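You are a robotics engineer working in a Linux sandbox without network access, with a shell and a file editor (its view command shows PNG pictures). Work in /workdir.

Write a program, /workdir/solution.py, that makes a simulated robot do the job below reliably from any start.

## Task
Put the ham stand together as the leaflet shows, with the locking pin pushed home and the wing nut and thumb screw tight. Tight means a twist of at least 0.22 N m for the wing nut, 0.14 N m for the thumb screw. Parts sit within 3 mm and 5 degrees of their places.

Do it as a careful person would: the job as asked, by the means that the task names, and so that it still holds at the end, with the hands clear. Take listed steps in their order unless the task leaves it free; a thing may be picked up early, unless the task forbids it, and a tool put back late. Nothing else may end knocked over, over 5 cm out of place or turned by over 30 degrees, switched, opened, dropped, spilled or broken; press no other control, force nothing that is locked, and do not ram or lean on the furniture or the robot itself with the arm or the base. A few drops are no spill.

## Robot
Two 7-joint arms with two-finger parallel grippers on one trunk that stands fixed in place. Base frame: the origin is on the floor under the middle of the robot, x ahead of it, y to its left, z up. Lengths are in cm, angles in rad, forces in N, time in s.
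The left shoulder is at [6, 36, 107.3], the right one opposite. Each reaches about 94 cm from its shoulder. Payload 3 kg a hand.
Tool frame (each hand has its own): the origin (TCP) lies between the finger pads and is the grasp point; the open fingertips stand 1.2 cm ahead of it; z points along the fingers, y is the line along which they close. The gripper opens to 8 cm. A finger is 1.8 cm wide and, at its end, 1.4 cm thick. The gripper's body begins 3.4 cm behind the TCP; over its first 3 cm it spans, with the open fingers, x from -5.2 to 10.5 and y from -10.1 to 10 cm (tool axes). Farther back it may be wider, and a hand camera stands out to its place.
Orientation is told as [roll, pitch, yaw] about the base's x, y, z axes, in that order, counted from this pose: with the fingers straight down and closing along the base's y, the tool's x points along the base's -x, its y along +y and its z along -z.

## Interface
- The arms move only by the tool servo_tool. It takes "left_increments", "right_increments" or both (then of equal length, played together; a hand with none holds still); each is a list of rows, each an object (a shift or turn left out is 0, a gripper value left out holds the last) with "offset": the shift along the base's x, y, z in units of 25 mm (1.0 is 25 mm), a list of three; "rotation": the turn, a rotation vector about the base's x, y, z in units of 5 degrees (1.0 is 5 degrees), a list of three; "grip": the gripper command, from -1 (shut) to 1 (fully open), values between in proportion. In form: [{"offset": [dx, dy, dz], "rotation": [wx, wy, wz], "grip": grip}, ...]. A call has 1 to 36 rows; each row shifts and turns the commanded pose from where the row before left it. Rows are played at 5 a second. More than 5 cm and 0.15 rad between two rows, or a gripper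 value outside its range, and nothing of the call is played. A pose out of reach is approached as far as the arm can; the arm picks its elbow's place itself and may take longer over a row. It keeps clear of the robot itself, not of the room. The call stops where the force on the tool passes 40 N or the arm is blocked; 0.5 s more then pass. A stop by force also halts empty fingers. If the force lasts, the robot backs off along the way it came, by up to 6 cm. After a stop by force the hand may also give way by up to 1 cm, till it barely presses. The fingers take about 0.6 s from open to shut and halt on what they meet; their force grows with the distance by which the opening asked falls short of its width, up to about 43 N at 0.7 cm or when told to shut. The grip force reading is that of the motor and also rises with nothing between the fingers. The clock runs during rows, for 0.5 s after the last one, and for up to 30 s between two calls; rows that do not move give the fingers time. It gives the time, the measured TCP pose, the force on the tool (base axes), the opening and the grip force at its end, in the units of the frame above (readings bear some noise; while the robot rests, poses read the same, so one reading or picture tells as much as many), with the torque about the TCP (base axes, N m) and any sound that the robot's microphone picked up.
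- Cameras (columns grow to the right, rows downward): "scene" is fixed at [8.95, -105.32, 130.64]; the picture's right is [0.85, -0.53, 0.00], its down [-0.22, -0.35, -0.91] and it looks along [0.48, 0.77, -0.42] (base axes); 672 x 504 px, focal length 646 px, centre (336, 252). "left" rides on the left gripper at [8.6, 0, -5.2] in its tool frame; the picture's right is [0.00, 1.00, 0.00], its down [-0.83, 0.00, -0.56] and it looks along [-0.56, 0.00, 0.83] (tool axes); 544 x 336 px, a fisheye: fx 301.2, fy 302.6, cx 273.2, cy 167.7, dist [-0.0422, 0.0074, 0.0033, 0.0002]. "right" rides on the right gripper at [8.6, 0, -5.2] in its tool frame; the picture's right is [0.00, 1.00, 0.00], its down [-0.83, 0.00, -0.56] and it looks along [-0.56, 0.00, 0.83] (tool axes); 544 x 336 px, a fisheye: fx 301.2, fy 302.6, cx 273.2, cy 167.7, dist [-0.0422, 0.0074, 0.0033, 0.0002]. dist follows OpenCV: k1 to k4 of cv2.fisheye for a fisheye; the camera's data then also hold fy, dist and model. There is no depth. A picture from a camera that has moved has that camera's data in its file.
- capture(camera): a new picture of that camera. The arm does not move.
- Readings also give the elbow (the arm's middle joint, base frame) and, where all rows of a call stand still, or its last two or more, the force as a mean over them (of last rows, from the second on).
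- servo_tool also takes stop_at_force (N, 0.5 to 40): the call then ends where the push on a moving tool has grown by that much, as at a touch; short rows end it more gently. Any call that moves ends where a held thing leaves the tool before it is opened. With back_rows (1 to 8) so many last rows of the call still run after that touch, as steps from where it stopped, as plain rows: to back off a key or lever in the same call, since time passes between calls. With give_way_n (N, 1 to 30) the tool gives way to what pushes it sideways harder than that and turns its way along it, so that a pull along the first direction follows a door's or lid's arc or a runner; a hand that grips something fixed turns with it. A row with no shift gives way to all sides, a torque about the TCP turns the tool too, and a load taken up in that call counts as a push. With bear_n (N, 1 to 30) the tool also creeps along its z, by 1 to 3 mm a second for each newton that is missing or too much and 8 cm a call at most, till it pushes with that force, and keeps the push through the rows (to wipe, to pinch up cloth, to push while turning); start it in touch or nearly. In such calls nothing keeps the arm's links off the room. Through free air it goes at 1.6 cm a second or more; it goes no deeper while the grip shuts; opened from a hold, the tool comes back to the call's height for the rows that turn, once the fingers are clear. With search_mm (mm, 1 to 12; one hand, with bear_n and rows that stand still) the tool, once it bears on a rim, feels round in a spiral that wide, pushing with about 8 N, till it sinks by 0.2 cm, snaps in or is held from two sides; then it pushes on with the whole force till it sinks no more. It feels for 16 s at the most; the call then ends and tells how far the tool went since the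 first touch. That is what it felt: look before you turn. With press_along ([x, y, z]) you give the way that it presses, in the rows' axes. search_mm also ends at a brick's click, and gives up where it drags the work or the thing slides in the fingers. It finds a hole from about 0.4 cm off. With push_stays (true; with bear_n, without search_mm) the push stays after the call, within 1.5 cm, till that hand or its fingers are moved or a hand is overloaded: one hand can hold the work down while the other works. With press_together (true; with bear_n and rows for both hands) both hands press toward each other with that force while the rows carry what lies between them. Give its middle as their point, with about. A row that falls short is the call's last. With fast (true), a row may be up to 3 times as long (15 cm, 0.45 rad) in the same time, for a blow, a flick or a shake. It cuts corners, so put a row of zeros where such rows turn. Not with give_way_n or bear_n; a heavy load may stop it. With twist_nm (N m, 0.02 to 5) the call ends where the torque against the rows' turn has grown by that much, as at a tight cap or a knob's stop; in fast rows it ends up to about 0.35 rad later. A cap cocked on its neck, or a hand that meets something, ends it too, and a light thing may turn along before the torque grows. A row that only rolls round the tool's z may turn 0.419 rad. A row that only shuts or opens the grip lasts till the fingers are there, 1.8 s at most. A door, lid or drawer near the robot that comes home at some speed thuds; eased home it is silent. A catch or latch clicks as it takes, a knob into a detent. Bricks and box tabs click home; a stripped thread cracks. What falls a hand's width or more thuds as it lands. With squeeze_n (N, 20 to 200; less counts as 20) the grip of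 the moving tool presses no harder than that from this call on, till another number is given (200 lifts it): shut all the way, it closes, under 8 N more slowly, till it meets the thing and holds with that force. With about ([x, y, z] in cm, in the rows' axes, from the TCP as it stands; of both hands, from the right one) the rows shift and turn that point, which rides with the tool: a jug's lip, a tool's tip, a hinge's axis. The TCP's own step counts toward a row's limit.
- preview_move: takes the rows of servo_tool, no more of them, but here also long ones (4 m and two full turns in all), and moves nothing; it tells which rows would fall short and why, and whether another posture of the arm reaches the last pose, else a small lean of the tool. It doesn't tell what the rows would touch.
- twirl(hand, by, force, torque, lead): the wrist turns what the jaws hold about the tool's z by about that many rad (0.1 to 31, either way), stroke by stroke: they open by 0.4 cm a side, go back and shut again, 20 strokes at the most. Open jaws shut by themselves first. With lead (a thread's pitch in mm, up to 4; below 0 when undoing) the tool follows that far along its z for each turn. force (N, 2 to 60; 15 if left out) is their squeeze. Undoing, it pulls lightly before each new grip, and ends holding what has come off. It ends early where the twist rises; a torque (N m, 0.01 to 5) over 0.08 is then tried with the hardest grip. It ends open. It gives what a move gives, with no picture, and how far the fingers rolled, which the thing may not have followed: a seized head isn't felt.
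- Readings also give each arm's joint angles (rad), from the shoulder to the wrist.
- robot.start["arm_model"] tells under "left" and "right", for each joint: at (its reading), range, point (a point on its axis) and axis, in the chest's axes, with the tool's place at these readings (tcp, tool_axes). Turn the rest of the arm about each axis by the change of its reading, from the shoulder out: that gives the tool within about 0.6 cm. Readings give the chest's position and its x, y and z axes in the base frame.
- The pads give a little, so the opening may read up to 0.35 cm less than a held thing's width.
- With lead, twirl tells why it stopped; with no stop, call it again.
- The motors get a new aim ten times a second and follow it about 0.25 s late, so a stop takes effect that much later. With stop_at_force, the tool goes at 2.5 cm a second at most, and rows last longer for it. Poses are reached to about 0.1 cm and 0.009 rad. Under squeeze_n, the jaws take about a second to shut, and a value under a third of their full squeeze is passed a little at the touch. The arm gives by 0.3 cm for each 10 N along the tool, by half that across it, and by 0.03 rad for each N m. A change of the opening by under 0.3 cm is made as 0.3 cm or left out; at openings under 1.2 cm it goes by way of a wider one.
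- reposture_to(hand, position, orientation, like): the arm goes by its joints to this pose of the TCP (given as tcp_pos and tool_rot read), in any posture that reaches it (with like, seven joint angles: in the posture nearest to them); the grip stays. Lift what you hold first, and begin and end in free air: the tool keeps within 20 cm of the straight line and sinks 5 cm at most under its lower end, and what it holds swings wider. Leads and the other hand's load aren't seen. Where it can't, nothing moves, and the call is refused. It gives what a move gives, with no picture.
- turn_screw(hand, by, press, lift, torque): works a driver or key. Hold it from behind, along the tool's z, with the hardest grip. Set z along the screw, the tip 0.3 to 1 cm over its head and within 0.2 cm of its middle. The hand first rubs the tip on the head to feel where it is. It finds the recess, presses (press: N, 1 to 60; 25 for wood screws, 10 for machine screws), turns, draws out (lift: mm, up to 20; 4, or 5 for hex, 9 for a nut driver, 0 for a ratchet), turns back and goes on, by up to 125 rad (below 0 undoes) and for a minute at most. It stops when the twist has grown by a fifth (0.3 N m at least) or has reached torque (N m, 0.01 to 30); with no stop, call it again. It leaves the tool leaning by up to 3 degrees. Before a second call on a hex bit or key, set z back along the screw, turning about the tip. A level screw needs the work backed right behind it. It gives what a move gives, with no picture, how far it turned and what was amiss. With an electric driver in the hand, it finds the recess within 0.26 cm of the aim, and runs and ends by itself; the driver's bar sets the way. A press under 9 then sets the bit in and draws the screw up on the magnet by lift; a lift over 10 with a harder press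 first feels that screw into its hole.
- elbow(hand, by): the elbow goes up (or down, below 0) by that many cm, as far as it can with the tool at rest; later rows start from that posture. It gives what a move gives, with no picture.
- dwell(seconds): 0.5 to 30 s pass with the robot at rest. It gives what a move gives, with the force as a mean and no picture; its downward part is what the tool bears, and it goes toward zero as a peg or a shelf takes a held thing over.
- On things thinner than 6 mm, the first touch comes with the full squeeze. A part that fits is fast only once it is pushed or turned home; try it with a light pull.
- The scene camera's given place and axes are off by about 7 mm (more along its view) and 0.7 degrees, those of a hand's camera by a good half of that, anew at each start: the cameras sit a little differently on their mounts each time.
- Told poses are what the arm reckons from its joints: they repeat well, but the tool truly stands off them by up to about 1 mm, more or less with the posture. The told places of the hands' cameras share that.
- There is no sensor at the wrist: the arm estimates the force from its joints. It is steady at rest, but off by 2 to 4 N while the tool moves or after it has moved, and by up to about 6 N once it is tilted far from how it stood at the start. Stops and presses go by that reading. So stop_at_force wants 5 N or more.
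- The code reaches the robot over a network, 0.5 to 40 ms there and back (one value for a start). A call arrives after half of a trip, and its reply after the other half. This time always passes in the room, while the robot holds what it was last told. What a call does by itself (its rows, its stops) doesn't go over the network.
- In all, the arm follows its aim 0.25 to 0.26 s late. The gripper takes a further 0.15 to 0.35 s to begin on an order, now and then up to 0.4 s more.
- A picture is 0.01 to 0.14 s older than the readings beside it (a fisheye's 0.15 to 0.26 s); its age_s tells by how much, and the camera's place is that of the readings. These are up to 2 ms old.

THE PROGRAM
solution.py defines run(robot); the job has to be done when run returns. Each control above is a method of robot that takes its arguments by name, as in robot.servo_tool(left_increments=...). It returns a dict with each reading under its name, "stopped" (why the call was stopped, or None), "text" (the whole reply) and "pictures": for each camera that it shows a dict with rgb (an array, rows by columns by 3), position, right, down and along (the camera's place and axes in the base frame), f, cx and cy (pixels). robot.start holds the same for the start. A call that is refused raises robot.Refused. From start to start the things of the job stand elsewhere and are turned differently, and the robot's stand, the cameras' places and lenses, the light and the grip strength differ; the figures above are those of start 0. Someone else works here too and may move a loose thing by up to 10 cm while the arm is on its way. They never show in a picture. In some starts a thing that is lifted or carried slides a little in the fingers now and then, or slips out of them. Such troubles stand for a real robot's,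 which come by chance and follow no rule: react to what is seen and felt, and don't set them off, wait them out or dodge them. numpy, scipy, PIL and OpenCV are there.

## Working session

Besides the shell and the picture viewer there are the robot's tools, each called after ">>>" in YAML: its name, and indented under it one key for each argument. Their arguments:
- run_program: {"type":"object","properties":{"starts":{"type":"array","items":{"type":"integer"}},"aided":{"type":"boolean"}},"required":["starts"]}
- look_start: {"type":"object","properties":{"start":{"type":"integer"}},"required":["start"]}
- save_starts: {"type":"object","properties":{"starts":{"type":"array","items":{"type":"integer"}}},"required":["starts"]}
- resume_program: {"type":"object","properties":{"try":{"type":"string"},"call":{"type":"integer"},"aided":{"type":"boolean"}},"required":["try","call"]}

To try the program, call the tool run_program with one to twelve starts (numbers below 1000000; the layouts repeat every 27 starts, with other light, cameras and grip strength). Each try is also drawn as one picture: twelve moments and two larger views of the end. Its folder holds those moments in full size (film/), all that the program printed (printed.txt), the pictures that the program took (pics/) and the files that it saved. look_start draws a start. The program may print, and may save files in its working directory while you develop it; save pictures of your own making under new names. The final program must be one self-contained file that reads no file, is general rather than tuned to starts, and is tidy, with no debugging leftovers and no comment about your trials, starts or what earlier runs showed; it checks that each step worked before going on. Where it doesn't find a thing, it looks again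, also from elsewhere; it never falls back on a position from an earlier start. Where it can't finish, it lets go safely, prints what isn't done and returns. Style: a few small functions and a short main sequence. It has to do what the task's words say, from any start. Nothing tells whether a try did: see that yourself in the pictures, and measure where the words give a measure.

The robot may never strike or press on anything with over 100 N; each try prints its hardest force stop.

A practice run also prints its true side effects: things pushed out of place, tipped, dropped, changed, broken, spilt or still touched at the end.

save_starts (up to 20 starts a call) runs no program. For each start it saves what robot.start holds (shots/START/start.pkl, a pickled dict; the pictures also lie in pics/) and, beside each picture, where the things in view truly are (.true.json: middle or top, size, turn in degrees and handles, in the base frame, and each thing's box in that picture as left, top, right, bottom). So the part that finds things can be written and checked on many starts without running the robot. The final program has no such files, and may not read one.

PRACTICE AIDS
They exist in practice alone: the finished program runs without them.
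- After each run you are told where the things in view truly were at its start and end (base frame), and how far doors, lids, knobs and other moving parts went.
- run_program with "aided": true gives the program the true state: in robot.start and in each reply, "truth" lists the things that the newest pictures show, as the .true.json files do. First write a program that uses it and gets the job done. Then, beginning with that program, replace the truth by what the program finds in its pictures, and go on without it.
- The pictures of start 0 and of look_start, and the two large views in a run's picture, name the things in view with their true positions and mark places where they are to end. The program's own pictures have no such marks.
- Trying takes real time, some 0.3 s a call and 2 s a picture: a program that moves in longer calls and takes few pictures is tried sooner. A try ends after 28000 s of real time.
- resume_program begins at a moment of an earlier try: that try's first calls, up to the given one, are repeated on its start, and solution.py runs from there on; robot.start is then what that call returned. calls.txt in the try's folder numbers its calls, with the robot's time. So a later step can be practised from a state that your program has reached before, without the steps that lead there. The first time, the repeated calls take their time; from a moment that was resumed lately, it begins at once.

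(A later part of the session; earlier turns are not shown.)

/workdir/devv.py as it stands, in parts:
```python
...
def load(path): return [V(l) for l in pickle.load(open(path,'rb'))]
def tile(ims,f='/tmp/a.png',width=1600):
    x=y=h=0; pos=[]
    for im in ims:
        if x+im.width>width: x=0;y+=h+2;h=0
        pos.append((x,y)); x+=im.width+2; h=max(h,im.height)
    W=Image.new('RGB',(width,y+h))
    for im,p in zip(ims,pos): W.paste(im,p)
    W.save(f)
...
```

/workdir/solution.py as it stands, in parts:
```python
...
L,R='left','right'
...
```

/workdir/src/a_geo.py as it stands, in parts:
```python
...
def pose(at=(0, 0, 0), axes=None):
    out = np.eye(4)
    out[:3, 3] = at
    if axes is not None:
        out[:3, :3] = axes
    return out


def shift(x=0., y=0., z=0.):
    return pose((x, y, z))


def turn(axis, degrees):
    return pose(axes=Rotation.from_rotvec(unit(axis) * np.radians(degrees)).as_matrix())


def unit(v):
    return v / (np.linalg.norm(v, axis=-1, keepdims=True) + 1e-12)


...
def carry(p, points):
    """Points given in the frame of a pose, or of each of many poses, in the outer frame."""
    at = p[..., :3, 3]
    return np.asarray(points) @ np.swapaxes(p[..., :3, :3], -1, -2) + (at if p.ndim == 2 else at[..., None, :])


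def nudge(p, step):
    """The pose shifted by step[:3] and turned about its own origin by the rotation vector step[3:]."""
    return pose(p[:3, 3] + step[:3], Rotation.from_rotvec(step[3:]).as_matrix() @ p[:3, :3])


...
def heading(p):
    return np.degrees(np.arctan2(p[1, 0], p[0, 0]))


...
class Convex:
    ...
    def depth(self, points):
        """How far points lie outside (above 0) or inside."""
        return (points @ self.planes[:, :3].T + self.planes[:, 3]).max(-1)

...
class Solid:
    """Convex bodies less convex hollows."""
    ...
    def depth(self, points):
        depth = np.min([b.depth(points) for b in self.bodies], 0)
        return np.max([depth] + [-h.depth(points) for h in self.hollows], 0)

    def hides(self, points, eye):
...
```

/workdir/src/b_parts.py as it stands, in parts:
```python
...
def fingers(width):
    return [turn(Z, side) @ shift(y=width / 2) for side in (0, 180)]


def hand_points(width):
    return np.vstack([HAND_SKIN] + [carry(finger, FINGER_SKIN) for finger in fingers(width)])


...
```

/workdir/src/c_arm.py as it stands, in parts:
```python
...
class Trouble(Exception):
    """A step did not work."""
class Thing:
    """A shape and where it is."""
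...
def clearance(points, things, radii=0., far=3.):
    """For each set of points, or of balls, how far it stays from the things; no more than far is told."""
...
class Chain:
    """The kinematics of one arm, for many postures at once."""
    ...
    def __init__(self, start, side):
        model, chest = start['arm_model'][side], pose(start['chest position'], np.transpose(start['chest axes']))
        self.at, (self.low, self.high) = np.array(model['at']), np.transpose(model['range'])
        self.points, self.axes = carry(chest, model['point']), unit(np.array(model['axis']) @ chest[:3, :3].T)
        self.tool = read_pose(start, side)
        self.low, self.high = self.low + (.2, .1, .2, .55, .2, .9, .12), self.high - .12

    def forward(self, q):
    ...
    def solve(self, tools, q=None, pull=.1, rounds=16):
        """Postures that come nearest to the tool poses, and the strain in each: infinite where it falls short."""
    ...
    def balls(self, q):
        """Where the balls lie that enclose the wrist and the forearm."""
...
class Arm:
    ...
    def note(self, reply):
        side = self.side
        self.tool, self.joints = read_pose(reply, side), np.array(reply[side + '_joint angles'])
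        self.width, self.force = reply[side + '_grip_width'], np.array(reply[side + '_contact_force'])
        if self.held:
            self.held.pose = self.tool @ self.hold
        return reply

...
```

```bash
cd /workdir; python - <<'E'
s=open('src/c_arm.py').read()
s=s.replace("""        self.low, self.high = self.low + (.2, .1, .2, .55, .2, .9, .12), self.high - .12
""","""        self.low, self.high = self.low + (.2, .1, 1.5, .55, .9, .9, .12), self.high - (.2, .1, 1.5, .15, .9, .15, .12)
""")
open('src/c_arm.py','w').write(s)
E
cat > src/d_see.py <<'E'


# ---------------------------------------------------------------- seeing

FINGER_SOLID = Solid(FINGER)


class View:
    """A picture from a hand's camera, taken at rest."""

    def __init__(self, arm):
        arm.note(arm.robot.dwell(seconds=.5))
        self.lens = arm.robot.capture(camera=arm.side)['pictures'][arm.side]
        self.arm, self.tool, self.error = arm, arm.tool, np.zeros(6)
        self.blinds = [Thing('finger', FINGER_SOLID, arm.tool @ finger) for finger in fingers(arm.width)]
        self.image = cv2.GaussianBlur(255 * (self.lens['rgb'].astype(np.float32) / 255) ** 1.5, (0, 0), .7)
        self.size = np.array(self.image.shape[1::-1])

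    @property
    def camera(self):
        return nudge(self.tool @ self.arm.mount, self.error)

    def pixels(self, points):
        lens, camera = self.lens, self.camera
        q = (points - camera[:3, 3]) @ camera[:3, :3]
        r = np.hypot(q[..., 0], q[..., 1]) + 1e-9
        angle = np.arctan2(r, q[..., 2])
        bent = angle * np.polyval([*lens['dist'][::-1], 1], np.minimum(angle, 1.3) ** 2) / r
        return q[..., :2] * bent[..., None] * (lens['f'], lens['fy']) + (lens['cx'], lens['cy'])

    def colours(self, pixels):
        pixels = pixels.astype(np.float32)
        return cv2.remap(self.image, pixels[..., 0], pixels[..., 1], cv2.INTER_LINEAR, borderMode=cv2.BORDER_REPLICATE)

    def sees(self, points, others):
        """Which of the points are in the picture and not hidden."""
        eye, pixels = self.camera[:3, 3], self.pixels(points)
        seen = ((pixels > 4) & (pixels < self.size - 5)).all(1)
        for other in list(others) + self.blinds:
            rays, to = unit(points - eye), other.middle - eye
            near = np.flatnonzero(seen & (np.linalg.norm(np.cross(rays, to), axis=1) < other.shape.radius))
            if len(near):
                back = inv(other.pose)
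                seen[near] = ~other.shape.hides(carry(back, points[near]), carry(back, eye))
        return seen

    def outline(self, thing, others):
        """The visible points of a thing's edges, their pixels, the edges' normals there and their lengths."""
        rows = thing.shape.outline(carry(inv(thing.pose), self.camera[:3, 3]))
        rows = rows[self.sees(carry(thing.pose, rows[:, :3]), [other for other in others if other is not thing])]
        points = carry(thing.pose, rows[:, :3])
        pixels = self.pixels(points)
        along = (self.pixels(points + .01 * rows[:, 3:6] @ thing.pose[:3, :3].T) - pixels) * 100
        return points, pixels, unit(along)[:, ::-1] * (1, -1), np.linalg.norm(along, axis=1) * rows[:, 12]

    def offsets(self, pixels, normals, reach):
        """How far along each normal the picture has its edge, and how clear that is, from 0 to 1."""
        steps = np.arange(-reach - 1, reach + 1.01, .5)
        lines = pixels[:, None] + steps[:, None] * normals[:, None]
        profile = np.mean([self.colours(lines + k * normals[:, None, ::-1] * (1, -1)) for k in (-1, 0, 1)], 0)
        slope = np.linalg.norm(profile[:, 2:] - profile[:, :-2], axis=2) / (2 * np.sqrt(profile.mean((1, 2)) + 8))[:, None]
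        peak = (slope[:, 1:-1] >= slope[:, :-2]) & (slope[:, 1:-1] > slope[:, 2:])
        merit = peak * np.sqrt(slope[:, 1:-1]) * np.exp(-(steps[2:-2] / reach) ** 2)
        row, best = np.arange(len(pixels)), merit.argmax(1)
        a, b, c = (slope[row, best + k] for k in range(3))
        offset = steps[best + 2] + (.25 * (a - c) / np.minimum(a - 2 * b + c, -1e-6)).clip(-.5, .5)
        return offset, (merit[row, best] > 0) * (b > .12) * b / (b + .4)


def spread(shifts, turns, frame=np.eye(4)):
    """How far a pose may be off: cm along the axes of a frame and degrees about them."""
    return np.kron(np.eye(2), frame[:3, :3]) * np.r_[np.broadcast_to(shifts, 3), np.radians(np.broadcast_to(turns, 3))]


def fit(loose, views, others, reaches=(5, 3, 2, 1.5), calibrate=False):
    """Moves things, given with their spreads, until their edges lie on those in the pictures.

    The cameras' mounts are fitted too if asked.  Tells for each thing how well it agrees, from 0 to 1.
    """
    arms = list(dict.fromkeys(view.arm for view in views)) if calibrate else []
    spreads = dict(loose) | {view: spread(.04, .05) for view in views[len(views) == 1:]} | {arm: spread(.5, .6) for arm in arms}
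    columns = {key: slice(6 * k, 6 * k + 6) for k, key in enumerate(spreads)}
    x = np.zeros(6 * len(spreads))
    for reach in reaches:
        parts = []
        for view, (k, thing) in itertools.product(views, enumerate(loose)):
            points, pixels, normals, lengths = view.outline(thing, others)
            if len(points):
                pull = np.stack([((view.pixels(points + .01 * e) - pixels) * normals).sum(1) * 100 for e in np.eye(3)], 1)
                rates = np.zeros((len(points), len(x)))
                about_eye = -np.c_[pull, np.cross(points - view.camera[:3, 3], pull)]
                for key, rate in ((thing, np.c_[pull, np.cross(points - thing.middle, pull)]), (view, about_eye),
                                  (view.arm, about_eye @ np.kron(np.eye(2), view.tool[:3, :3]))):
                    if key in spreads:
                        rates[:, columns[key]] = rate @ spreads[key]
                parts.append((rates, *view.offsets(pixels, normals, reach), np.minimum(lengths / 4, 1), np.full(len(points), k)))
        if not parts:
            return np.zeros(len(loose))
        rates, offsets, clear, lengths, owners = map(np.concatenate, zip(*parts))
        step = np.zeros(len(x))
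        for _ in range(6):
            weights = clear * lengths / (1 + ((offsets - rates @ step) / (reach / 3)) ** 2) ** 2
            step = np.linalg.solve(rates.T @ (rates * weights[:, None]) + np.eye(len(x)), rates.T @ (weights * offsets) - x)
        x += step
        for key in spreads:
            change = spreads[key] @ step[columns[key]]
            if key in loose:
                key.pose = nudge(key.pose @ shift(*key.shape.middle), change) @ shift(*-key.shape.middle)
            elif key in arms:
                key.mount = nudge(key.mount, change)
            else:
                key.error = key.error + change
    for view in views:
        view.error = np.zeros(6)
    hits = clear * lengths * np.exp(-(offsets - rates @ step) ** 2)
    return np.bincount(owners, hits, len(loose)) / (np.bincount(owners, lengths, len(loose)) + 5)
E
cat > src/e_plan.py <<'E'


# ---------------------------------------------------------------- planning

Stop = collections.namedtuple('Stop', 'pose way')
Leg = collections.namedtuple('Leg', 'arm grasp source target')
BACK = 4.


def visit_costs(arm, kind, stop, which, things):
    """What it costs an arm to hold a part at a stop, for some of its grasps, and the best turn of each."""
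    grasps = [kind.grasps[k] for k in which]
    tools = stop.pose @ kind.turns @ np.array([grasp.tool for grasp in grasps])[:, None]
    costs = np.full(tools.shape[:2], np.inf)
    hopeful = tools[..., 2, 2] < .1
    hopeful[hopeful] = clearance(carry(tools[hopeful], np.vstack(HAND)), things) > 0 if hopeful.any() else []
    for width in {grasp.width for grasp in grasps}:
        chosen = hopeful & np.array([grasp.width == width for grasp in grasps])[:, None]
        if chosen.any():
            costs[chosen] = tool_costs(arm, tools[chosen], width, stop.way, things)
    return costs.min(1) + [grasp.cost for grasp in grasps], costs.argmin(1)


def tool_costs(arm, tools, width, way, things):
    """The cost of bringing the open hand to each pose from behind, and of drawing it away along the way."""
    q, costs = arm.chain.solve(tools)
    least, points = np.full(len(tools), 3.), hand_points(width + SLACK)
    for moved in (tools, tools @ shift(z=-BACK), shift(*way) @ tools, tools @ shift(z=-BACK / 3), shift(*way / 3) @ tools):
        good = np.flatnonzero(np.isfinite(costs))
        if len(good):
            there, strain = arm.chain.solve(moved[good], q[good], pull=0, rounds=4)
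            room = np.minimum(clearance(carry(moved[good], points), things, far=1.),
                              clearance(arm.chain.balls(there), things, arm.chain.RADII, far=1.))
            least[good] = np.minimum(least[good], room)
            costs[good] = np.where(room > .08, np.maximum(costs[good], strain), np.inf)
    return costs + 1.5 * (1 + tools[:, 2, 2]) + 2 * (1 - least / .5).clip(0)


def plan(arms, kind, source, target, waysides, things, last=None):
    """The cheapest carries that take a part from source to target, by way of at most three wayside stops."""
    everything = np.arange(len(kind.grasps))
    known = {}

    def costs(arm, stop, which):
        table = known.setdefault((arm, id(stop)), np.full(len(everything), np.nan))
        new = which[np.isnan(table[which])]
        if len(new):
            table[new] = visit_costs(arm, kind, stop, new, things)[0]
        return table[which]

    def best_leg(a, b, first):
        """The best carry between two stops; the grasps are tried at the stop named first."""
        options = [(np.inf, None)]
        for arm in arms:
            which = everything if last is None or b is not target else np.flatnonzero([last(g) for g in kind.grasps])
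            which = which[np.isfinite(costs(arm, first, which))]
            if len(which):
                total = costs(arm, a, which) + costs(arm, b, which)
                options.append((total.min() + 4, Leg(arm, kind.grasps[which[total.argmin()]], a, b)))
        return min(options, key=lambda option: option[0])

    cost, leg = best_leg(source, target, source)
    best = (cost, [leg])
    if cost < 8:
        return best[1]
    ahead = [(cost + extra, [leg]) for stop, extra in waysides for cost, leg in [best_leg(source, stop, source)] if cost < np.inf]
    behind = [(cost, leg, extra) for stop, extra in waysides for cost, leg in [best_leg(stop, target, target)] if cost < np.inf]
    for _ in range(3):
        ahead.sort(key=lambda option: option[0])
        best = min([best] + [(cost + rest, legs + [leg]) for cost, legs in ahead for rest, leg, _ in behind
                             if leg.source is legs[-1].target], key=lambda option: option[0])
        if best[0] < np.inf:
            return best[1]
        further = [min([(np.inf, None)] + [(cost + more + extra, legs + [leg]) for cost, legs in ahead[:40]
                                           for more, leg in [best_leg(legs[-1].target, stop, legs[-1].target)]], key=lambda option: option[0])
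                   for stop, extra in waysides]
        ahead = [option for option in further if option[0] < np.inf]
    raise Trouble('no way to grasp it and carry it there')
E
cat > build.py <<'E'
import sys,glob
files=sorted(glob.glob('/workdir/src/*.py'))
src=''.join(open(f).read() for f in files)
open('/workdir/core.py','w').write(src)
if 'final' in sys.argv: open('/workdir/solution.py','w').write(src)
E
cat > lay.py <<'E'
"true layouts from saved shots (dev only)"
import json,glob,pickle
from core import *
NAMES={'ham stand base':'base','upright arm':'upright','locking pin':'pin','steel spike':'spike','drip dish':'dish','hoof collar':'collar','brass washer':'washer','wing nut':'wing nut','thumb screw':'thumb screw','ham stand parts board':'board','cradle block':'block'}
SH={'base':BASE,'board':BOARD,'block':BLOCK,**{n:k[0] for n,k in LEAFLET.items()}}
def truepose(t):
    n=NAMES[t['name']]; sh=SH[n]; R=turn(Z,t['yaw'])@turn(X,t.get('tilt',0))
    if n=='pin': R=turn(Z,t['yaw'])@turn(X,90)
    return shift(*t['centre'])@R@shift(*-sh.middle)
def truths(s):
    T={}
    for k in (s,s+27,s-27):
      for f in glob.glob(f'/workdir/shots/{k}/pics/*.true.json'):
        for t in json.load(open(f))['things']:
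            if t['name'] in NAMES: T.setdefault((t['name'],round(t['centre'][1]/4) if 'block' in t['name'] else 0),t)
    return list(T.values())
def layout(s):
    out={}
    for t in sorted(truths(s),key=lambda t:t['centre'][1]):
        n=NAMES[t['name']]; m=n if n!='block' else ('first block' if 'first block' not in out else 'second block')
        out[m]=Thing(m,SH[n],truepose(t))
    return out
E
python build.py; python - <<'E'
from lay import *
np.set_printoptions(precision=2,suppress=True,linewidth=200)
for s in range(27):
    L=layout(s); b=L['board'].pose
    if len(L)!=12: print(s,'missing',set(LEAFLET)-set(L))
    for t in truths(s):
        if t.get('tilt',0)>3 and not(t['name']=='wing nut' and t['tilt']==118): print(s,t['name'],np.array(t['centre'])-[*b[:2,3],0],t['yaw'],t['tilt'],t['foot_top_z'],{k:v for k,v in t.items() if k not in('name','centre','yaw','tilt','box','foot_top_z','size')})
    print(s,'nut',L['wing nut'].middle-[*b[:2,3],0], round(heading(L['wing nut'].pose)))
E
```

```text
0 nut [ 5.2 -6.8 82.1] 88
1 nut [ 3.2 12.9 82.1] 5
2 wing nut [-13.6 -11.   81.1] -179.0 90 [79.3, 82.8] {}
2 nut [-13.6 -11.   81.1] -179
3 wing nut [-13.4 -12.4  81.1] 17.0 82 [79.2, 83.0] {}
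3 nut [-13.4 -12.4  81.1] 17
4 nut [-11.5 -10.2  82.1] 94
5 nut [ 3.9 -7.2 82.1] -43
6 upright arm [25.3 11.9 85.2] 82.0 90 [83.7, 86.7] {}
6 nut [ 1.7 -6.  82.1] 95
7 nut [ 9.3  3.1 82.1] 172
8 thumb screw [-10.9 -28.9  81.1] 174.0 69 [78.6, 83.6] {}
8 nut [ 4.6 -2.5 82.1] 176
9 nut [-8.5  0.5 82.5] 0
10 thumb screw [-13.5 -19.1  81.5] -147.0 94 [79.4, 83.7] {}
10 nut [-8.5  0.5 82.5] 0
11 nut [ 5.  -9.3 82.1] -140
12 nut [ 3.5 -9.  82.1] 70
13 nut [-1.7 -9.8 82.1] -175
14 wing nut [-13.8  -7.6  81.1] -101.0 147 [79.6, 82.5] {}
14 thumb screw [-13.3 -16.3  81.6] -159.0 96 [79.5, 83.8] {}
14 nut [-13.8  -7.6  81.1] -101
15 nut [-6.4 -0.1 82.1] -117
16 nut [-6.1  1.5 82.1] -113
17 nut [  4.1 -11.6  82.1] 172
18 wing nut [-13.6   0.1  81.1] 176.0 88 [79.3, 82.8] {}
18 nut [-13.6   0.1  81.1] 176
19 nut [ 3.4 -9.2 82.1] -14
20 nut [ 4.5 -4.6 82.1] 158
21 wing nut [15.   5.8 80.8] 85.0 97 [79.3, 82.3] {}
21 nut [15.   5.8 80.8] 85
22 nut [ 9.6  2.  82.1] 171
23 nut [-8.5  0.5 82.5] 0
24 nut [-8.5  0.5 82.5] 0
25 nut [-10.8  -2.   82.1] 1
26 thumb screw [-13.  -14.9  81.7] 170.0 99 [79.9, 83.5] {}
26 nut [-9.6 -0.2 82.1] -131
```

```bash
cd /workdir; cat > src/e_plan.py <<'E'


# ---------------------------------------------------------------- planning

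Stop = collections.namedtuple('Stop', 'pose way cost')
Leg = collections.namedtuple('Leg', 'cost arm grasp source target')
NO_LEG = Leg(np.inf, None, None, None, None)
BACK = 4.
LIFT = 3.5 * Z


def tool_costs(arm, tools, widths, way, things):
    """The cost of bringing the open hand to each pose from behind, and of drawing it away along the way."""
    costs, least = np.full(len(tools), np.inf), np.ones(len(tools))
    good = np.flatnonzero(tools[:, 2, 2] < .1)
    if len(good):
        good = good[clearance(carry(tools[good], np.vstack(HAND)), things, far=.5) > .08]
    q = np.zeros((len(tools), 7))
    if len(good):
        q[good], costs[good] = arm.chain.solve(tools[good])
    for moved in (tools, tools @ shift(z=-BACK), shift(*way) @ tools, tools @ shift(z=-BACK / 3), shift(*way / 3) @ tools):
        for width in set(widths[np.isfinite(costs)]):
            good = np.flatnonzero(np.isfinite(costs) & (widths == width))
            there, strain = arm.chain.solve(moved[good], q[good], pull=0, rounds=4)
            room = np.minimum(clearance(carry(moved[good], hand_points(width + SLACK)), things, far=.6),
                              clearance(arm.chain.balls(there), things, arm.chain.RADII, far=.6))
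            least[good] = np.minimum(least[good], room)
            costs[good] = np.where(room > .08, np.maximum(costs[good], strain), np.inf)
    return costs + 1.5 * (1 + tools[:, 2, 2]) + 2 * (1 - least / .6)


def visit(arm, kind, stop, grasps, things):
    """What it costs an arm to hold a part at a stop by each grasp, and the best of the like poses of the part."""
    likes = stop.pose @ kind.turns
    tools = (likes @ np.array([grasp.tool for grasp in grasps])[:, None]).reshape(-1, 4, 4)
    widths = np.repeat([grasp.width for grasp in grasps], kind.fold)
    costs = tool_costs(arm, tools, widths, stop.way, things).reshape(-1, kind.fold)
    return costs.min(1) + [grasp.cost for grasp in grasps], likes[costs.argmin(1)]


def plan(arms, kind, source, target, waysides, things, fit_for_target):
    """The first carry of the cheapest chain found that takes a part from source to target by wayside stops."""
    tables = collections.defaultdict(lambda: np.full(len(kind.grasps), np.nan))
    everything = np.arange(len(kind.grasps))
    final = np.flatnonzero([fit_for_target(grasp) for grasp in kind.grasps])

    def costs(arm, stop, which):
        table = tables[arm, id(stop)]
        new = which[np.isnan(table[which])]
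        if len(new):
            table[new] = visit(arm, kind, stop, [kind.grasps[k] for k in new], things)[0]
        return table[which]

    def carry_by(arm, a, b):
        which = final if b is target else everything
        which = which[np.isfinite(costs(arm, b if b is target else a, which))]
        if not len(which):
            return NO_LEG
        total = costs(arm, a, which) + costs(arm, b, which) + b.cost
        return Leg(total.min(), arm, kind.grasps[which[total.argmin()]], a, b)

    def leg(a, b):
        return min((carry_by(arm, a, b) for arm in arms), key=lambda option: option.cost)

    first = leg(source, target)
    best, ahead, behind = first.cost, [], []
    for count, stop in enumerate(waysides):
        if best < 6 + count / 6:
            break
        ahead.append(leg(source, stop))
        behind.append(leg(stop, target))
        if ahead[-1].cost + behind[-1].cost < best:
            best, first = ahead[-1].cost + behind[-1].cost, ahead[-1]
    if best < np.inf:
        return first
    ahead, behind = (sorted((a for a in legs if a.cost < np.inf), key=lambda a: a.cost) for legs in (ahead, behind))
    for a, b in sorted(itertools.product(ahead, behind), key=lambda pair: pair[0].cost + pair[1].cost):
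        if leg(a.target, b.source).cost < np.inf:
            return a
    raise Trouble('no way to grasp it and carry it there')


def waysides(kind, rests, tops, things):
    """Free places on level tops where a part can be put down for a new grasp; the handiest first."""
    stops = []
    for top, spots in tops:
        for spot, rest, yaw in itertools.product(spots, rests, range(0, 360, 30 if kind.fold < ROUND else 360)):
            at = top.pose @ shift(*spot) @ turn(Z, yaw) @ rest
            points = carry(at, kind.skin)
            feet = points[points[:, 2] < points[:, 2].min() + .1]
            borne = (top.shape.depth(carry(inv(top.pose), feet - .2 * Z)) < 0).all()
            if borne and yaw < 360 / kind.fold and clearance(points[None] + 1.1 * Z, things)[0] > .9:
                stops.append(Stop(at, LIFT, 2 + np.hypot(at[0, 3] - 55, at[1, 3]) / 20))
    return sorted(stops, key=lambda stop: stop.cost)
E
cat > t5.py <<'E'
from lay import *
import time,sys
np.set_printoptions(precision=2,suppress=True,linewidth=200)
class A:
    def __init__(s,st,h): s.chain=Chain(st,h); s.side=h
FENCES=Solid([box(-80,120,-15,80,-10,0),box(-60,100,14.7,80,0,6.6),box(-60,-24,-12,80,0,21),box(65,120,-12,80,0,28),box(-60,100,36,80,0,50)])
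def fences(board,part):
    back=max(14.7,carry(inv(board.pose)@part.pose,part.shape.corners)[:,1].max()+1.5)
    return [Thing('f',Solid([b]),board.pose) for b in (box(-80,120,-15,80,-10,0),box(-60,100,back,80,0,6.6),box(-60,-24,-12,80,0,21),box(65,120,-12,80,0,28),box(-60,100,40,80,0,50))]
for s in map(int,sys.argv[1:]):
    st=pickle.load(open(f'shots/{s}/start.pkl','rb')); arms=[A(st,'left'),A(st,'right')]; L=layout(s); out=[]; t0=time.time()
    for n,(kind,on,place) in LEAFLET.items():
        part=L[n]; things=[t for t in L.values() if t is not part]+fences(L['board'],part)
        if kind.fold==ROUND and abs(part.pose[2,2])<.95:
            z=part.pose[:3,2]; y=unit(np.cross(Z,z)); part.pose[:3,:3]=np.c_[np.cross(y,z),y,z]
        G=L[on].pose@place; target=Stop(G,G[:3,2]*(kind.stroke+1),0)
        rests=[r for r in kind.rests if r[2,2]>.99 or kind in(UPRIGHT,NUT,SCREW) and abs(r[2,0])<.05 and r[2,2]>-.9]
        tops=[(L['board'],[(x,y,1.4) for x in(-14,-7,0,7,14) for y in(-11,-4,3)]),(L['base'],[(x,y,2.78) for x in(-8,0,8) for y in(-5.8,5.8)]+[(0,0,2.48),(8,0,2.78)])]
        W=waysides(kind,rests,tops,things); txt=n[:6]+':'
        for k in range(5):
            src=Stop(part.pose,LIFT,0)
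            try: leg=plan(arms,kind,src,target,W,things,lambda g: kind not in(NUT,SCREW) or g.tool[2,2]<-.99)
            except Trouble: txt+='FAIL'; break
            T=visit(leg.arm,kind,src,[leg.grasp],things)[1][0]@leg.grasp.tool; U=visit(leg.arm,kind,leg.target,[leg.grasp],things)[1][0]@leg.grasp.tool
            txt+='%s%.0f/%.0f(%.0f)'%(leg.arm.side[0],*np.degrees(np.arccos(-np.array([T[2,2],U[2,2]]).clip(-1,1))),leg.cost)
            part.pose=leg.target.pose
            if leg.target is target: break
        part.pose=G; out.append(txt)
    print(s,'%.0fs'%(time.time()-t0),' '.join(out),flush=True)
E
python build.py; export OMP_NUM_THREADS=1; (timeout 550 python t5.py 0 1 3 5 7 9 11 13 > /tmp/o1 2>&1 &) ; timeout 550 python t5.py 2 4 8 10 12 19 > /tmp/o2 2>&1; cat /tmp/o1 /tmp/o2
```

```text
0 7s first :l15/15(3) second:FAIL spike:r15/15(3) dish:l0/0(2) uprigh:l0/0(1) pin:r30/41(6) collar:l0/0(1) washer:l15/15(4) wing n:FAIL thumb :l0/0(1)
1 4s first :r0/0(3) second:r0/0(2) spike:r0/0(2) dish:r15/15(3) uprigh:r45/45(2) pin:l30/30(6) collar:r0/0(1) washer:r0/0(3) wing n:FAIL thumb :r0/0(1)
3 5s first :r30/30(6) second:l15/15(4)r15/15(1) spike:r0/0(2) dish:r15/15(3) uprigh:l45/45(2) pin:l30/30(6) collar:r15/15(1) washer:r0/0(3) wing n:FAIL thumb :r0/0(2)
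5 9s first :FAIL second:FAIL spike:r30/30(4) dish:r15/15(3) uprigh:l15/15(1) pin:r30/41(6) collar:r30/30(2) washer:r0/0(3) wing n:FAIL thumb :l0/0(3)r0/0(1)
7 6s first :r15/15(5)r0/0(1) second:l15/15(4)r15/15(3) spike:r0/0(3) dish:r0/0(2) uprigh:l0/0(3)r0/0(1) pin:l30/30(6) collar:r15/15(1) washer:r0/0(3) wing n:FAIL thumb :r0/0(1)
9 14s first :r15/15(6)r0/0(1) second:l15/15(5)r0/0(1) spike:r0/0(2) dish:r30/30(6) uprigh:l45/45(2) pin:l30/30(6) collar:l0/0(4)r0/0(1) washer:r0/0(3) wing n:FAIL thumb :r0/0(3)
11 9s first :FAIL second:FAIL spike:r15/15(4) dish:r15/15(5) uprigh:l15/15(2) pin:r30/30(6) collar:r30/30(2) washer:r0/0(3) wing n:FAIL thumb :r0/0(2)
2 6s first :l0/0(3) second:l15/15(3) spike:l0/0(2) dish:l0/0(3) uprigh:l0/0(4)r15/15(2) pin:FAIL collar:r15/15(2) washer:r0/0(3) wing n:FAIL thumb :r0/0(1)
4 9s first :l0/0(3) second:l15/15(2) spike:l0/0(2) dish:l0/0(2) uprigh:l15/15(1) pin:FAIL collar:l15/15(1) washer:r0/0(3) wing n:FAIL thumb :r0/0(1)
8 7s first :FAIL second:FAIL spike:r15/15(3) dish:r15/15(5) uprigh:l15/15(1) pin:r30/41(6) collar:r30/30(2) washer:r0/0(3) wing n:FAIL thumb :l36/36(5)r69/0(4)
10 13s first :l45/45(7) second:FAIL spike:r30/30(5) dish:l30/30(5) uprigh:l15/15(1) pin:r30/30(5) collar:l15/15(2) washer:r0/0(3) wing n:FAIL thumb :r56/45(8)r0/0(1)
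12 11s first :FAIL second:FAIL spike:r30/30(5) dish:FAIL uprigh:FAIL pin:r30/41(5) collar:l15/15(3) washer:r0/0(3) wing n:FAIL thumb :l0/0(3)r0/0(1)
19 13s first :l15/15(6)r15/15(3) second:FAIL spike:r15/15(5) dish:FAIL uprigh:FAIL pin:r30/30(5) collar:l30/30(3) washer:l30/30(6) wing n:FAIL thumb :FAIL
```

```bash
cd /workdir; cat > t6.py <<'E'
import sys; a=sys.argv[1:]; sys.argv=sys.argv[:1]
exec(open('t5.py').read())
s=int(a[0]); st=pickle.load(open(f'shots/{s}/start.pkl','rb')); arms=[A(st,'left'),A(st,'right')]; L=layout(s)
for n,(kind,on,place) in LEAFLET.items():
    part=L[n]; things=[t for t in L.values() if t is not part]+fences(L['board'],part); G=L[on].pose@place
    if n==a[1]: break
    part.pose=G
for nm,stop in(('src',Stop(part.pose,LIFT,0)),('dst',Stop(G,G[:3,2]*(kind.stroke+1),0))):
    print(nm,stop.pose[:3,3])
    T=(stop.pose@kind.turns@np.array([g.tool for g in kind.grasps])[:,None]).reshape(-1,4,4); W=np.repeat([g.width for g in kind.grasps],kind.fold)
    k=np.argsort(T[:,2,2],kind='stable')[:int(a[2])]; T=T[k];W=W[k]
    C=[tool_costs(m,T,W,stop.way,things) for m in arms]; I=[m.chain.solve(T)[1] for m in arms]
    for i,t in enumerate(T):
        c=[(round(float(clearance(carry(t,hand_points(W[i]+SLACK))[None],[x])[0]),2),x.name) for x in things]
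        print(t[:3,3],'z',t[:3,2],'x',t[:3,0],min(c),np.array([I[0][i],I[1][i],C[0][i],C[1][i]]))
E
python t6.py 0 'wing nut' 14; python t6.py 8 'first block' 22
```

```text
src [70.7  20.23 82.63]
[72.1  20.19 82.28] z [ 0.03 -0.   -1.  ] x [ 1.   -0.03  0.03] (-0.4, 'board') [0.01  inf  inf  inf]
[72.09 20.19 82.68] z [ 0.03 -0.   -1.  ] x [ 1.   -0.03  0.03] (-0.0, 'board') [0.01  inf  inf  inf]
[71.84 20.2  82.42] z [ 0.03 -0.   -1.  ] x [ 1.   -0.03  0.03] (-0.26, 'board') [0.01  inf  inf  inf]
[71.82 20.2  82.82] z [ 0.03 -0.   -1.  ] x [ 1.   -0.03  0.03] (0.14, 'board') [0.01  inf 1.54  inf]
[72.1  20.19 82.28] z [ 0.03 -0.   -1.  ] x [-1.    0.03 -0.03] (-0.4, 'board') [0.01  inf  inf  inf]
[72.09 20.19 82.68] z [ 0.03 -0.   -1.  ] x [-1.    0.03 -0.03] (-0.0, 'board') [ 0. inf inf inf]
[71.84 20.2  82.42] z [ 0.03 -0.   -1.  ] x [-1.    0.03 -0.03] (-0.26, 'board') [0.01  inf  inf  inf]
[71.82 20.2  82.82] z [ 0.03 -0.   -1.  ] x [-1.    0.03 -0.03] (0.14, 'board') [0.01  inf 1.54  inf]
[72.2  20.18 82.27] z [-0.22  0.01 -0.97] x [-0.97  0.03  0.22] (-0.55, 'board') [ 0. inf inf inf]
[72.29 20.18 82.66] z [-0.22  0.01 -0.97] x [-0.97  0.03  0.22] (-0.16, 'board') [ 0. inf inf inf]
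[71.94 20.19 82.41] z [-0.22  0.01 -0.97] x [-0.97  0.03  0.22] (-0.41, 'board') [ 0. inf inf inf]
[72.03 20.19 82.8 ] z [-0.22  0.01 -0.97] x [-0.97  0.03  0.22] (-0.02, 'board') [ 0. inf inf inf]
[72.2  20.18 82.27] z [-0.22  0.01 -0.97] x [ 0.97 -0.03 -0.22] (-2.23, 'f') [ 0. inf inf inf]
[72.29 20.18 82.66] z [-0.22  0.01 -0.97] x [ 0.97 -0.03 -0.22] (-1.84, 'f') [ 0. inf inf inf]
dst [ 62.92   0.47 101.86]
[ 62.92   0.47 103.86] z [ 0.  0. -1.] x [1.   0.07 0.  ] (-0.15, 'collar') [ 0.  0. inf inf]
[ 62.92   0.47 103.86] z [ 0.  0. -1.] x [-1.   -0.07  0.  ] (-0.15, 'collar') [ 0.  0. inf inf]
[ 62.92   0.47 104.26] z [ 0.  0. -1.] x [1.   0.07 0.  ] (-0.13, 'collar') [ 0.  0. inf inf]
[ 62.92   0.47 104.26] z [ 0.  0. -1.] x [-1.   -0.07  0.  ] (-0.15, 'collar') [ 0.  0. inf inf]
[ 62.92   0.47 103.56] z [ 0.  0. -1.] x [1.   0.07 0.  ] (-0.14, 'collar') [ 0.  0. inf inf]
[ 62.92   0.47 103.56] z [ 0.  0. -1.] x [-1.   -0.07  0.  ] (-0.14, 'collar') [ 0.  0. inf inf]
[ 62.92   0.47 103.96] z [ 0.  0. -1.] x [1.   0.07 0.  ] (-0.09, 'collar') [ 0.  0. inf inf]
[ 62.92   0.47 103.96] z [ 0.  0. -1.] x [-1.   -0.07  0.  ] (-0.09, 'collar') [ 0.  0. inf inf]
[ 62.81   0.46 103.85] z [ 0.26  0.02 -0.97] x [0.96 0.07 0.26] (-0.08, 'collar') [0.01 0.01  inf  inf]
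[ 63.02   0.47 103.85] z [-0.26 -0.02 -0.97] x [-0.96 -0.07  0.26] (-0.08, 'collar') [0.01 0.    inf  inf]
[ 62.71   0.45 104.23] z [ 0.26  0.02 -0.97] x [0.96 0.07 0.26] (-0.08, 'collar') [0.01 0.01  inf  inf]
[ 63.12   0.48 104.23] z [-0.26 -0.02 -0.97] x [-0.96 -0.07  0.26] (-0.19, 'collar') [0.01 0.    inf  inf]
[ 62.81   0.46 103.55] z [ 0.26  0.02 -0.97] x [0.96 0.07 0.26] (-0.08, 'collar') [0.01 0.01  inf  inf]
[ 63.02   0.47 103.55] z [-0.26 -0.02 -0.97] x [-0.96 -0.07  0.26] (-0.08, 'collar') [0.01 0.    inf  inf]
src [76.4  9.5 82.2]
[75.7  9.5 86.3] z [ 0.  0. -1.] x [1. 0. 0.] (0.2, 'second block') [0.    inf 1.42  inf]
[75.7  9.5 86.7] z [ 0.  0. -1.] x [1. 0. 0.] (0.2, 'second block') [0.    inf 1.42  inf]
[75.7  9.5 86.3] z [ 0.  0. -1.] x [-1. -0.  0.] (0.2, 'second block') [0.    inf 1.39  inf]
[75.7  9.5 86.7] z [ 0.  0. -1.] x [-1. -0.  0.] (0.2, 'second block') [0.    inf 1.39  inf]
[75.9  9.5 85.6] z [ 0.  0. -1.] x [1. 0. 0.] (-0.07, 'second block') [ 0. inf inf inf]
[75.9  9.5 86. ] z [ 0.  0. -1.] x [1. 0. 0.] (0.14, 'second block') [ 0. inf inf inf]
[75.9  9.5 85.6] z [ 0.  0. -1.] x [-1. -0.  0.] (-0.07, 'second block') [ 0. inf inf inf]
[75.9  9.5 86. ] z [ 0.  0. -1.] x [-1. -0.  0.] (0.14, 'second block') [ 0. inf inf inf]
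[76.2  9.5 84.4] z [ 0.  0. -1.] x [1. 0. 0.] (-0.47, 'second block') [ 0. inf inf inf]
[76.2  9.5 84.8] z [ 0.  0. -1.] x [1. 0. 0.] (-0.42, 'second block') [ 0. inf inf inf]
[76.2  9.5 84.4] z [ 0.  0. -1.] x [-1. -0.  0.] (-0.47, 'second block') [ 0. inf inf inf]
[76.2  9.5 84.8] z [ 0.  0. -1.] x [-1. -0.  0.] (-0.42, 'second block') [ 0. inf inf inf]
[75.6   9.5  86.29] z [ 0.26  0.   -0.97] x [0.97 0.   0.26] (0.2, 'second block') [0.16 0.14 1.55 1.52]
[75.49  9.5  86.67] z [ 0.26  0.   -0.97] x [0.97 0.   0.26] (0.2, 'second block') [0.15 0.11 1.54 1.5 ]
[75.6   9.5  86.29] z [ 0.26  0.   -0.97] x [-0.97 -0.   -0.26] (0.2, 'second block') [0.16 0.14 1.54 1.52]
[75.49  9.5  86.67] z [ 0.26  0.   -0.97] x [-0.97 -0.   -0.26] (0.2, 'second block') [0.15 0.12 1.54 1.5 ]
[75.8   9.5  85.59] z [ 0.26  0.   -0.97] x [0.97 0.   0.26] (-0.07, 'second block') [0.17 0.19  inf  inf]
[75.69  9.5  85.97] z [ 0.26  0.   -0.97] x [0.97 0.   0.26] (0.05, 'second block') [0.17 0.16  inf  inf]
[75.8   9.5  85.59] z [ 0.26  0.   -0.97] x [-0.97 -0.   -0.26] (-0.07, 'second block') [0.17 0.19  inf  inf]
[75.69  9.5  85.97] z [ 0.26  0.   -0.97] x [-0.97 -0.   -0.26] (0.05, 'second block') [0.17 0.16  inf  inf]
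[76.1   9.5  84.39] z [ 0.26  0.   -0.97] x [0.97 0.   0.26] (-0.47, 'second block') [0.2  0.29  inf  inf]
[75.99  9.5  84.77] z [ 0.26  0.   -0.97] x [0.97 0.   0.26] (-0.42, 'second block') [0.19 0.25  inf  inf]
dst [ 66.88 -31.72  82.78]
[ 66.18 -31.7   86.88] z [ 0.  0. -1.] x [ 1.   -0.02  0.  ] (1.04, 'f') [ inf 0.01  inf  inf]
[ 66.18 -31.7   87.28] z [ 0.  0. -1.] x [ 1.   -0.02  0.  ] (1.04, 'f') [ inf 0.01  inf  inf]
[ 66.18 -31.7   86.88] z [ 0.  0. -1.] x [-1.    0.02  0.  ] (1.04, 'f') [ inf 0.01  inf  inf]
[ 66.18 -31.7   87.28] z [ 0.  0. -1.] x [-1.    0.02  0.  ] (1.04, 'f') [ inf 0.01  inf  inf]
[ 66.38 -31.71  86.18] z [ 0.  0. -1.] x [ 1.   -0.02  0.  ] (1.04, 'f') [ inf 0.02  inf  inf]
[ 66.38 -31.71  86.58] z [ 0.  0. -1.] x [ 1.   -0.02  0.  ] (1.04, 'f') [ inf 0.01  inf  inf]
[ 66.38 -31.71  86.18] z [ 0.  0. -1.] x [-1.    0.02  0.  ] (1.04, 'f') [ inf 0.02  inf  inf]
[ 66.38 -31.71  86.58] z [ 0.  0. -1.] x [-1.    0.02  0.  ] (1.04, 'f') [ inf 0.01  inf  inf]
[ 66.68 -31.71  84.98] z [ 0.  0. -1.] x [ 1.   -0.02  0.  ] (0.95, 'base') [ inf 0.03  inf  inf]
[ 66.68 -31.71  85.38] z [ 0.  0. -1.] x [ 1.   -0.02  0.  ] (1.03, 'f') [ inf 0.03  inf  inf]
[ 66.68 -31.71  84.98] z [ 0.  0. -1.] x [-1.    0.02  0.  ] (0.95, 'base') [ inf 0.03  inf  inf]
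[ 66.68 -31.71  85.38] z [ 0.  0. -1.] x [-1.    0.02  0.  ] (1.03, 'f') [ inf 0.03  inf  inf]
[ 66.08 -31.7   86.87] z [ 0.26 -0.   -0.97] x [ 0.97 -0.02  0.26] (1.08, 'f') [inf inf inf inf]
[ 65.98 -31.7   87.25] z [ 0.26 -0.   -0.97] x [ 0.97 -0.02  0.26] (1.08, 'f') [inf inf inf inf]
[ 66.08 -31.7   86.87] z [ 0.26 -0.   -0.97] x [-0.97  0.02 -0.26] (1.08, 'f') [inf inf inf inf]
[ 65.98 -31.7   87.25] z [ 0.26 -0.   -0.97] x [-0.97  0.02 -0.26] (1.08, 'f') [inf inf inf inf]
[ 66.28 -31.71  86.17] z [ 0.26 -0.   -0.97] x [ 0.97 -0.02  0.26] (1.08, 'f') [inf inf inf inf]
[ 66.18 -31.7   86.55] z [ 0.26 -0.   -0.97] x [ 0.97 -0.02  0.26] (1.08, 'f') [inf inf inf inf]
[ 66.28 -31.71  86.17] z [ 0.26 -0.   -0.97] x [-0.97  0.02 -0.26] (1.08, 'f') [inf inf inf inf]
[ 66.18 -31.7   86.55] z [ 0.26 -0.   -0.97] x [-0.97  0.02 -0.26] (1.08, 'f') [inf inf inf inf]
[ 66.58 -31.71  84.97] z [ 0.26 -0.   -0.97] x [ 0.97 -0.02  0.26] (0.75, 'base') [inf inf inf inf]
[ 66.48 -31.71  85.35] z [ 0.26 -0.   -0.97] x [ 0.97 -0.02  0.26] (1.07, 'f') [inf inf inf inf]
```

```bash
cd /workdir; cat > t7.py <<'E'
from lay import *
from PIL import Image,ImageDraw
from devv import tile
ims=[]
for s in (2,7,6,13,19,20):
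    st=pickle.load(open(f'shots/{s}/start.pkl','rb')); p=st['pictures']['scene']; im=Image.fromarray((255*(p['rgb']/255)**.7).astype(np.uint8)); d=ImageDraw.Draw(im)
    R=np.c_[p['right'],p['down'],p['along']]
    for h in('left','right'):
        c=Chain(st,h); B=c.balls(np.array([st[h+'_joint angles']]))[0]
        for i,(b,r) in enumerate(zip(B,c.RADII)):
            q=(b-p['position'])@R
            if q[2]>5:
                u=q[:2]/q[2]*p['f']+(p['cx'],p['cy']); k=r/q[2]*p['f']; d.ellipse([*(u-k),*(u+k)],outline={4:(255,0,0),5:(0,0,255)}.get(i,(0,255,0)))
    ims.append(im.resize((530,398)))
tile(ims)
E
python t7.py
```

```text
(no output)
```

View /tmp/a.png

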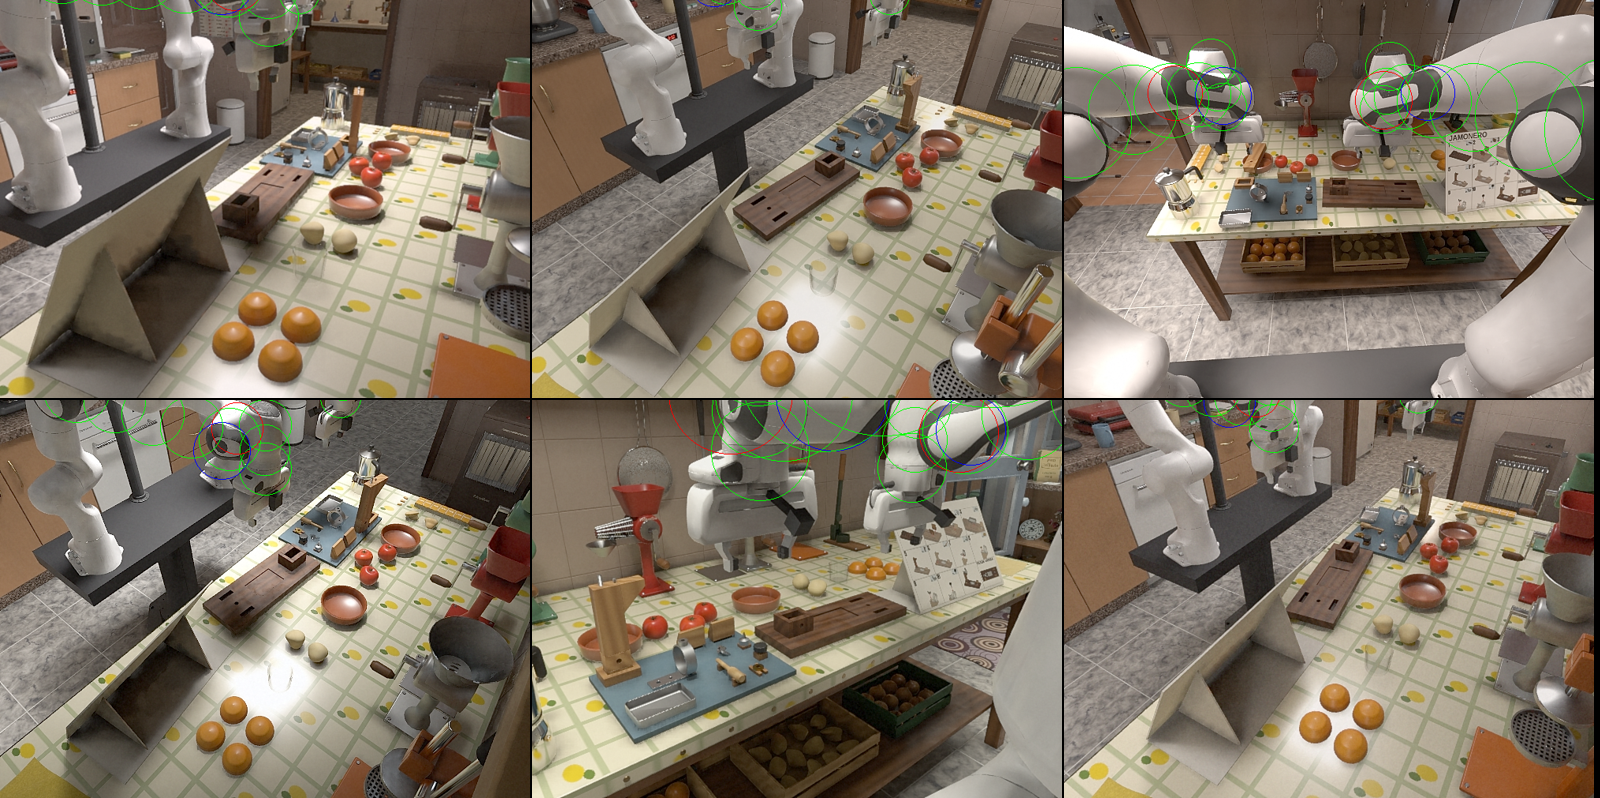

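```bash
cd /workdir; sed -i 's/for s in (2,7,6,13,19,20)/for s in (6,12)/; s/ims.append(im.resize((530,398)))/ims.append(im.crop((0,0,672,200)).resize((1600,476),Image.BICUBIC))/' t7.py; python t7.py
```

```text
(no output)
```

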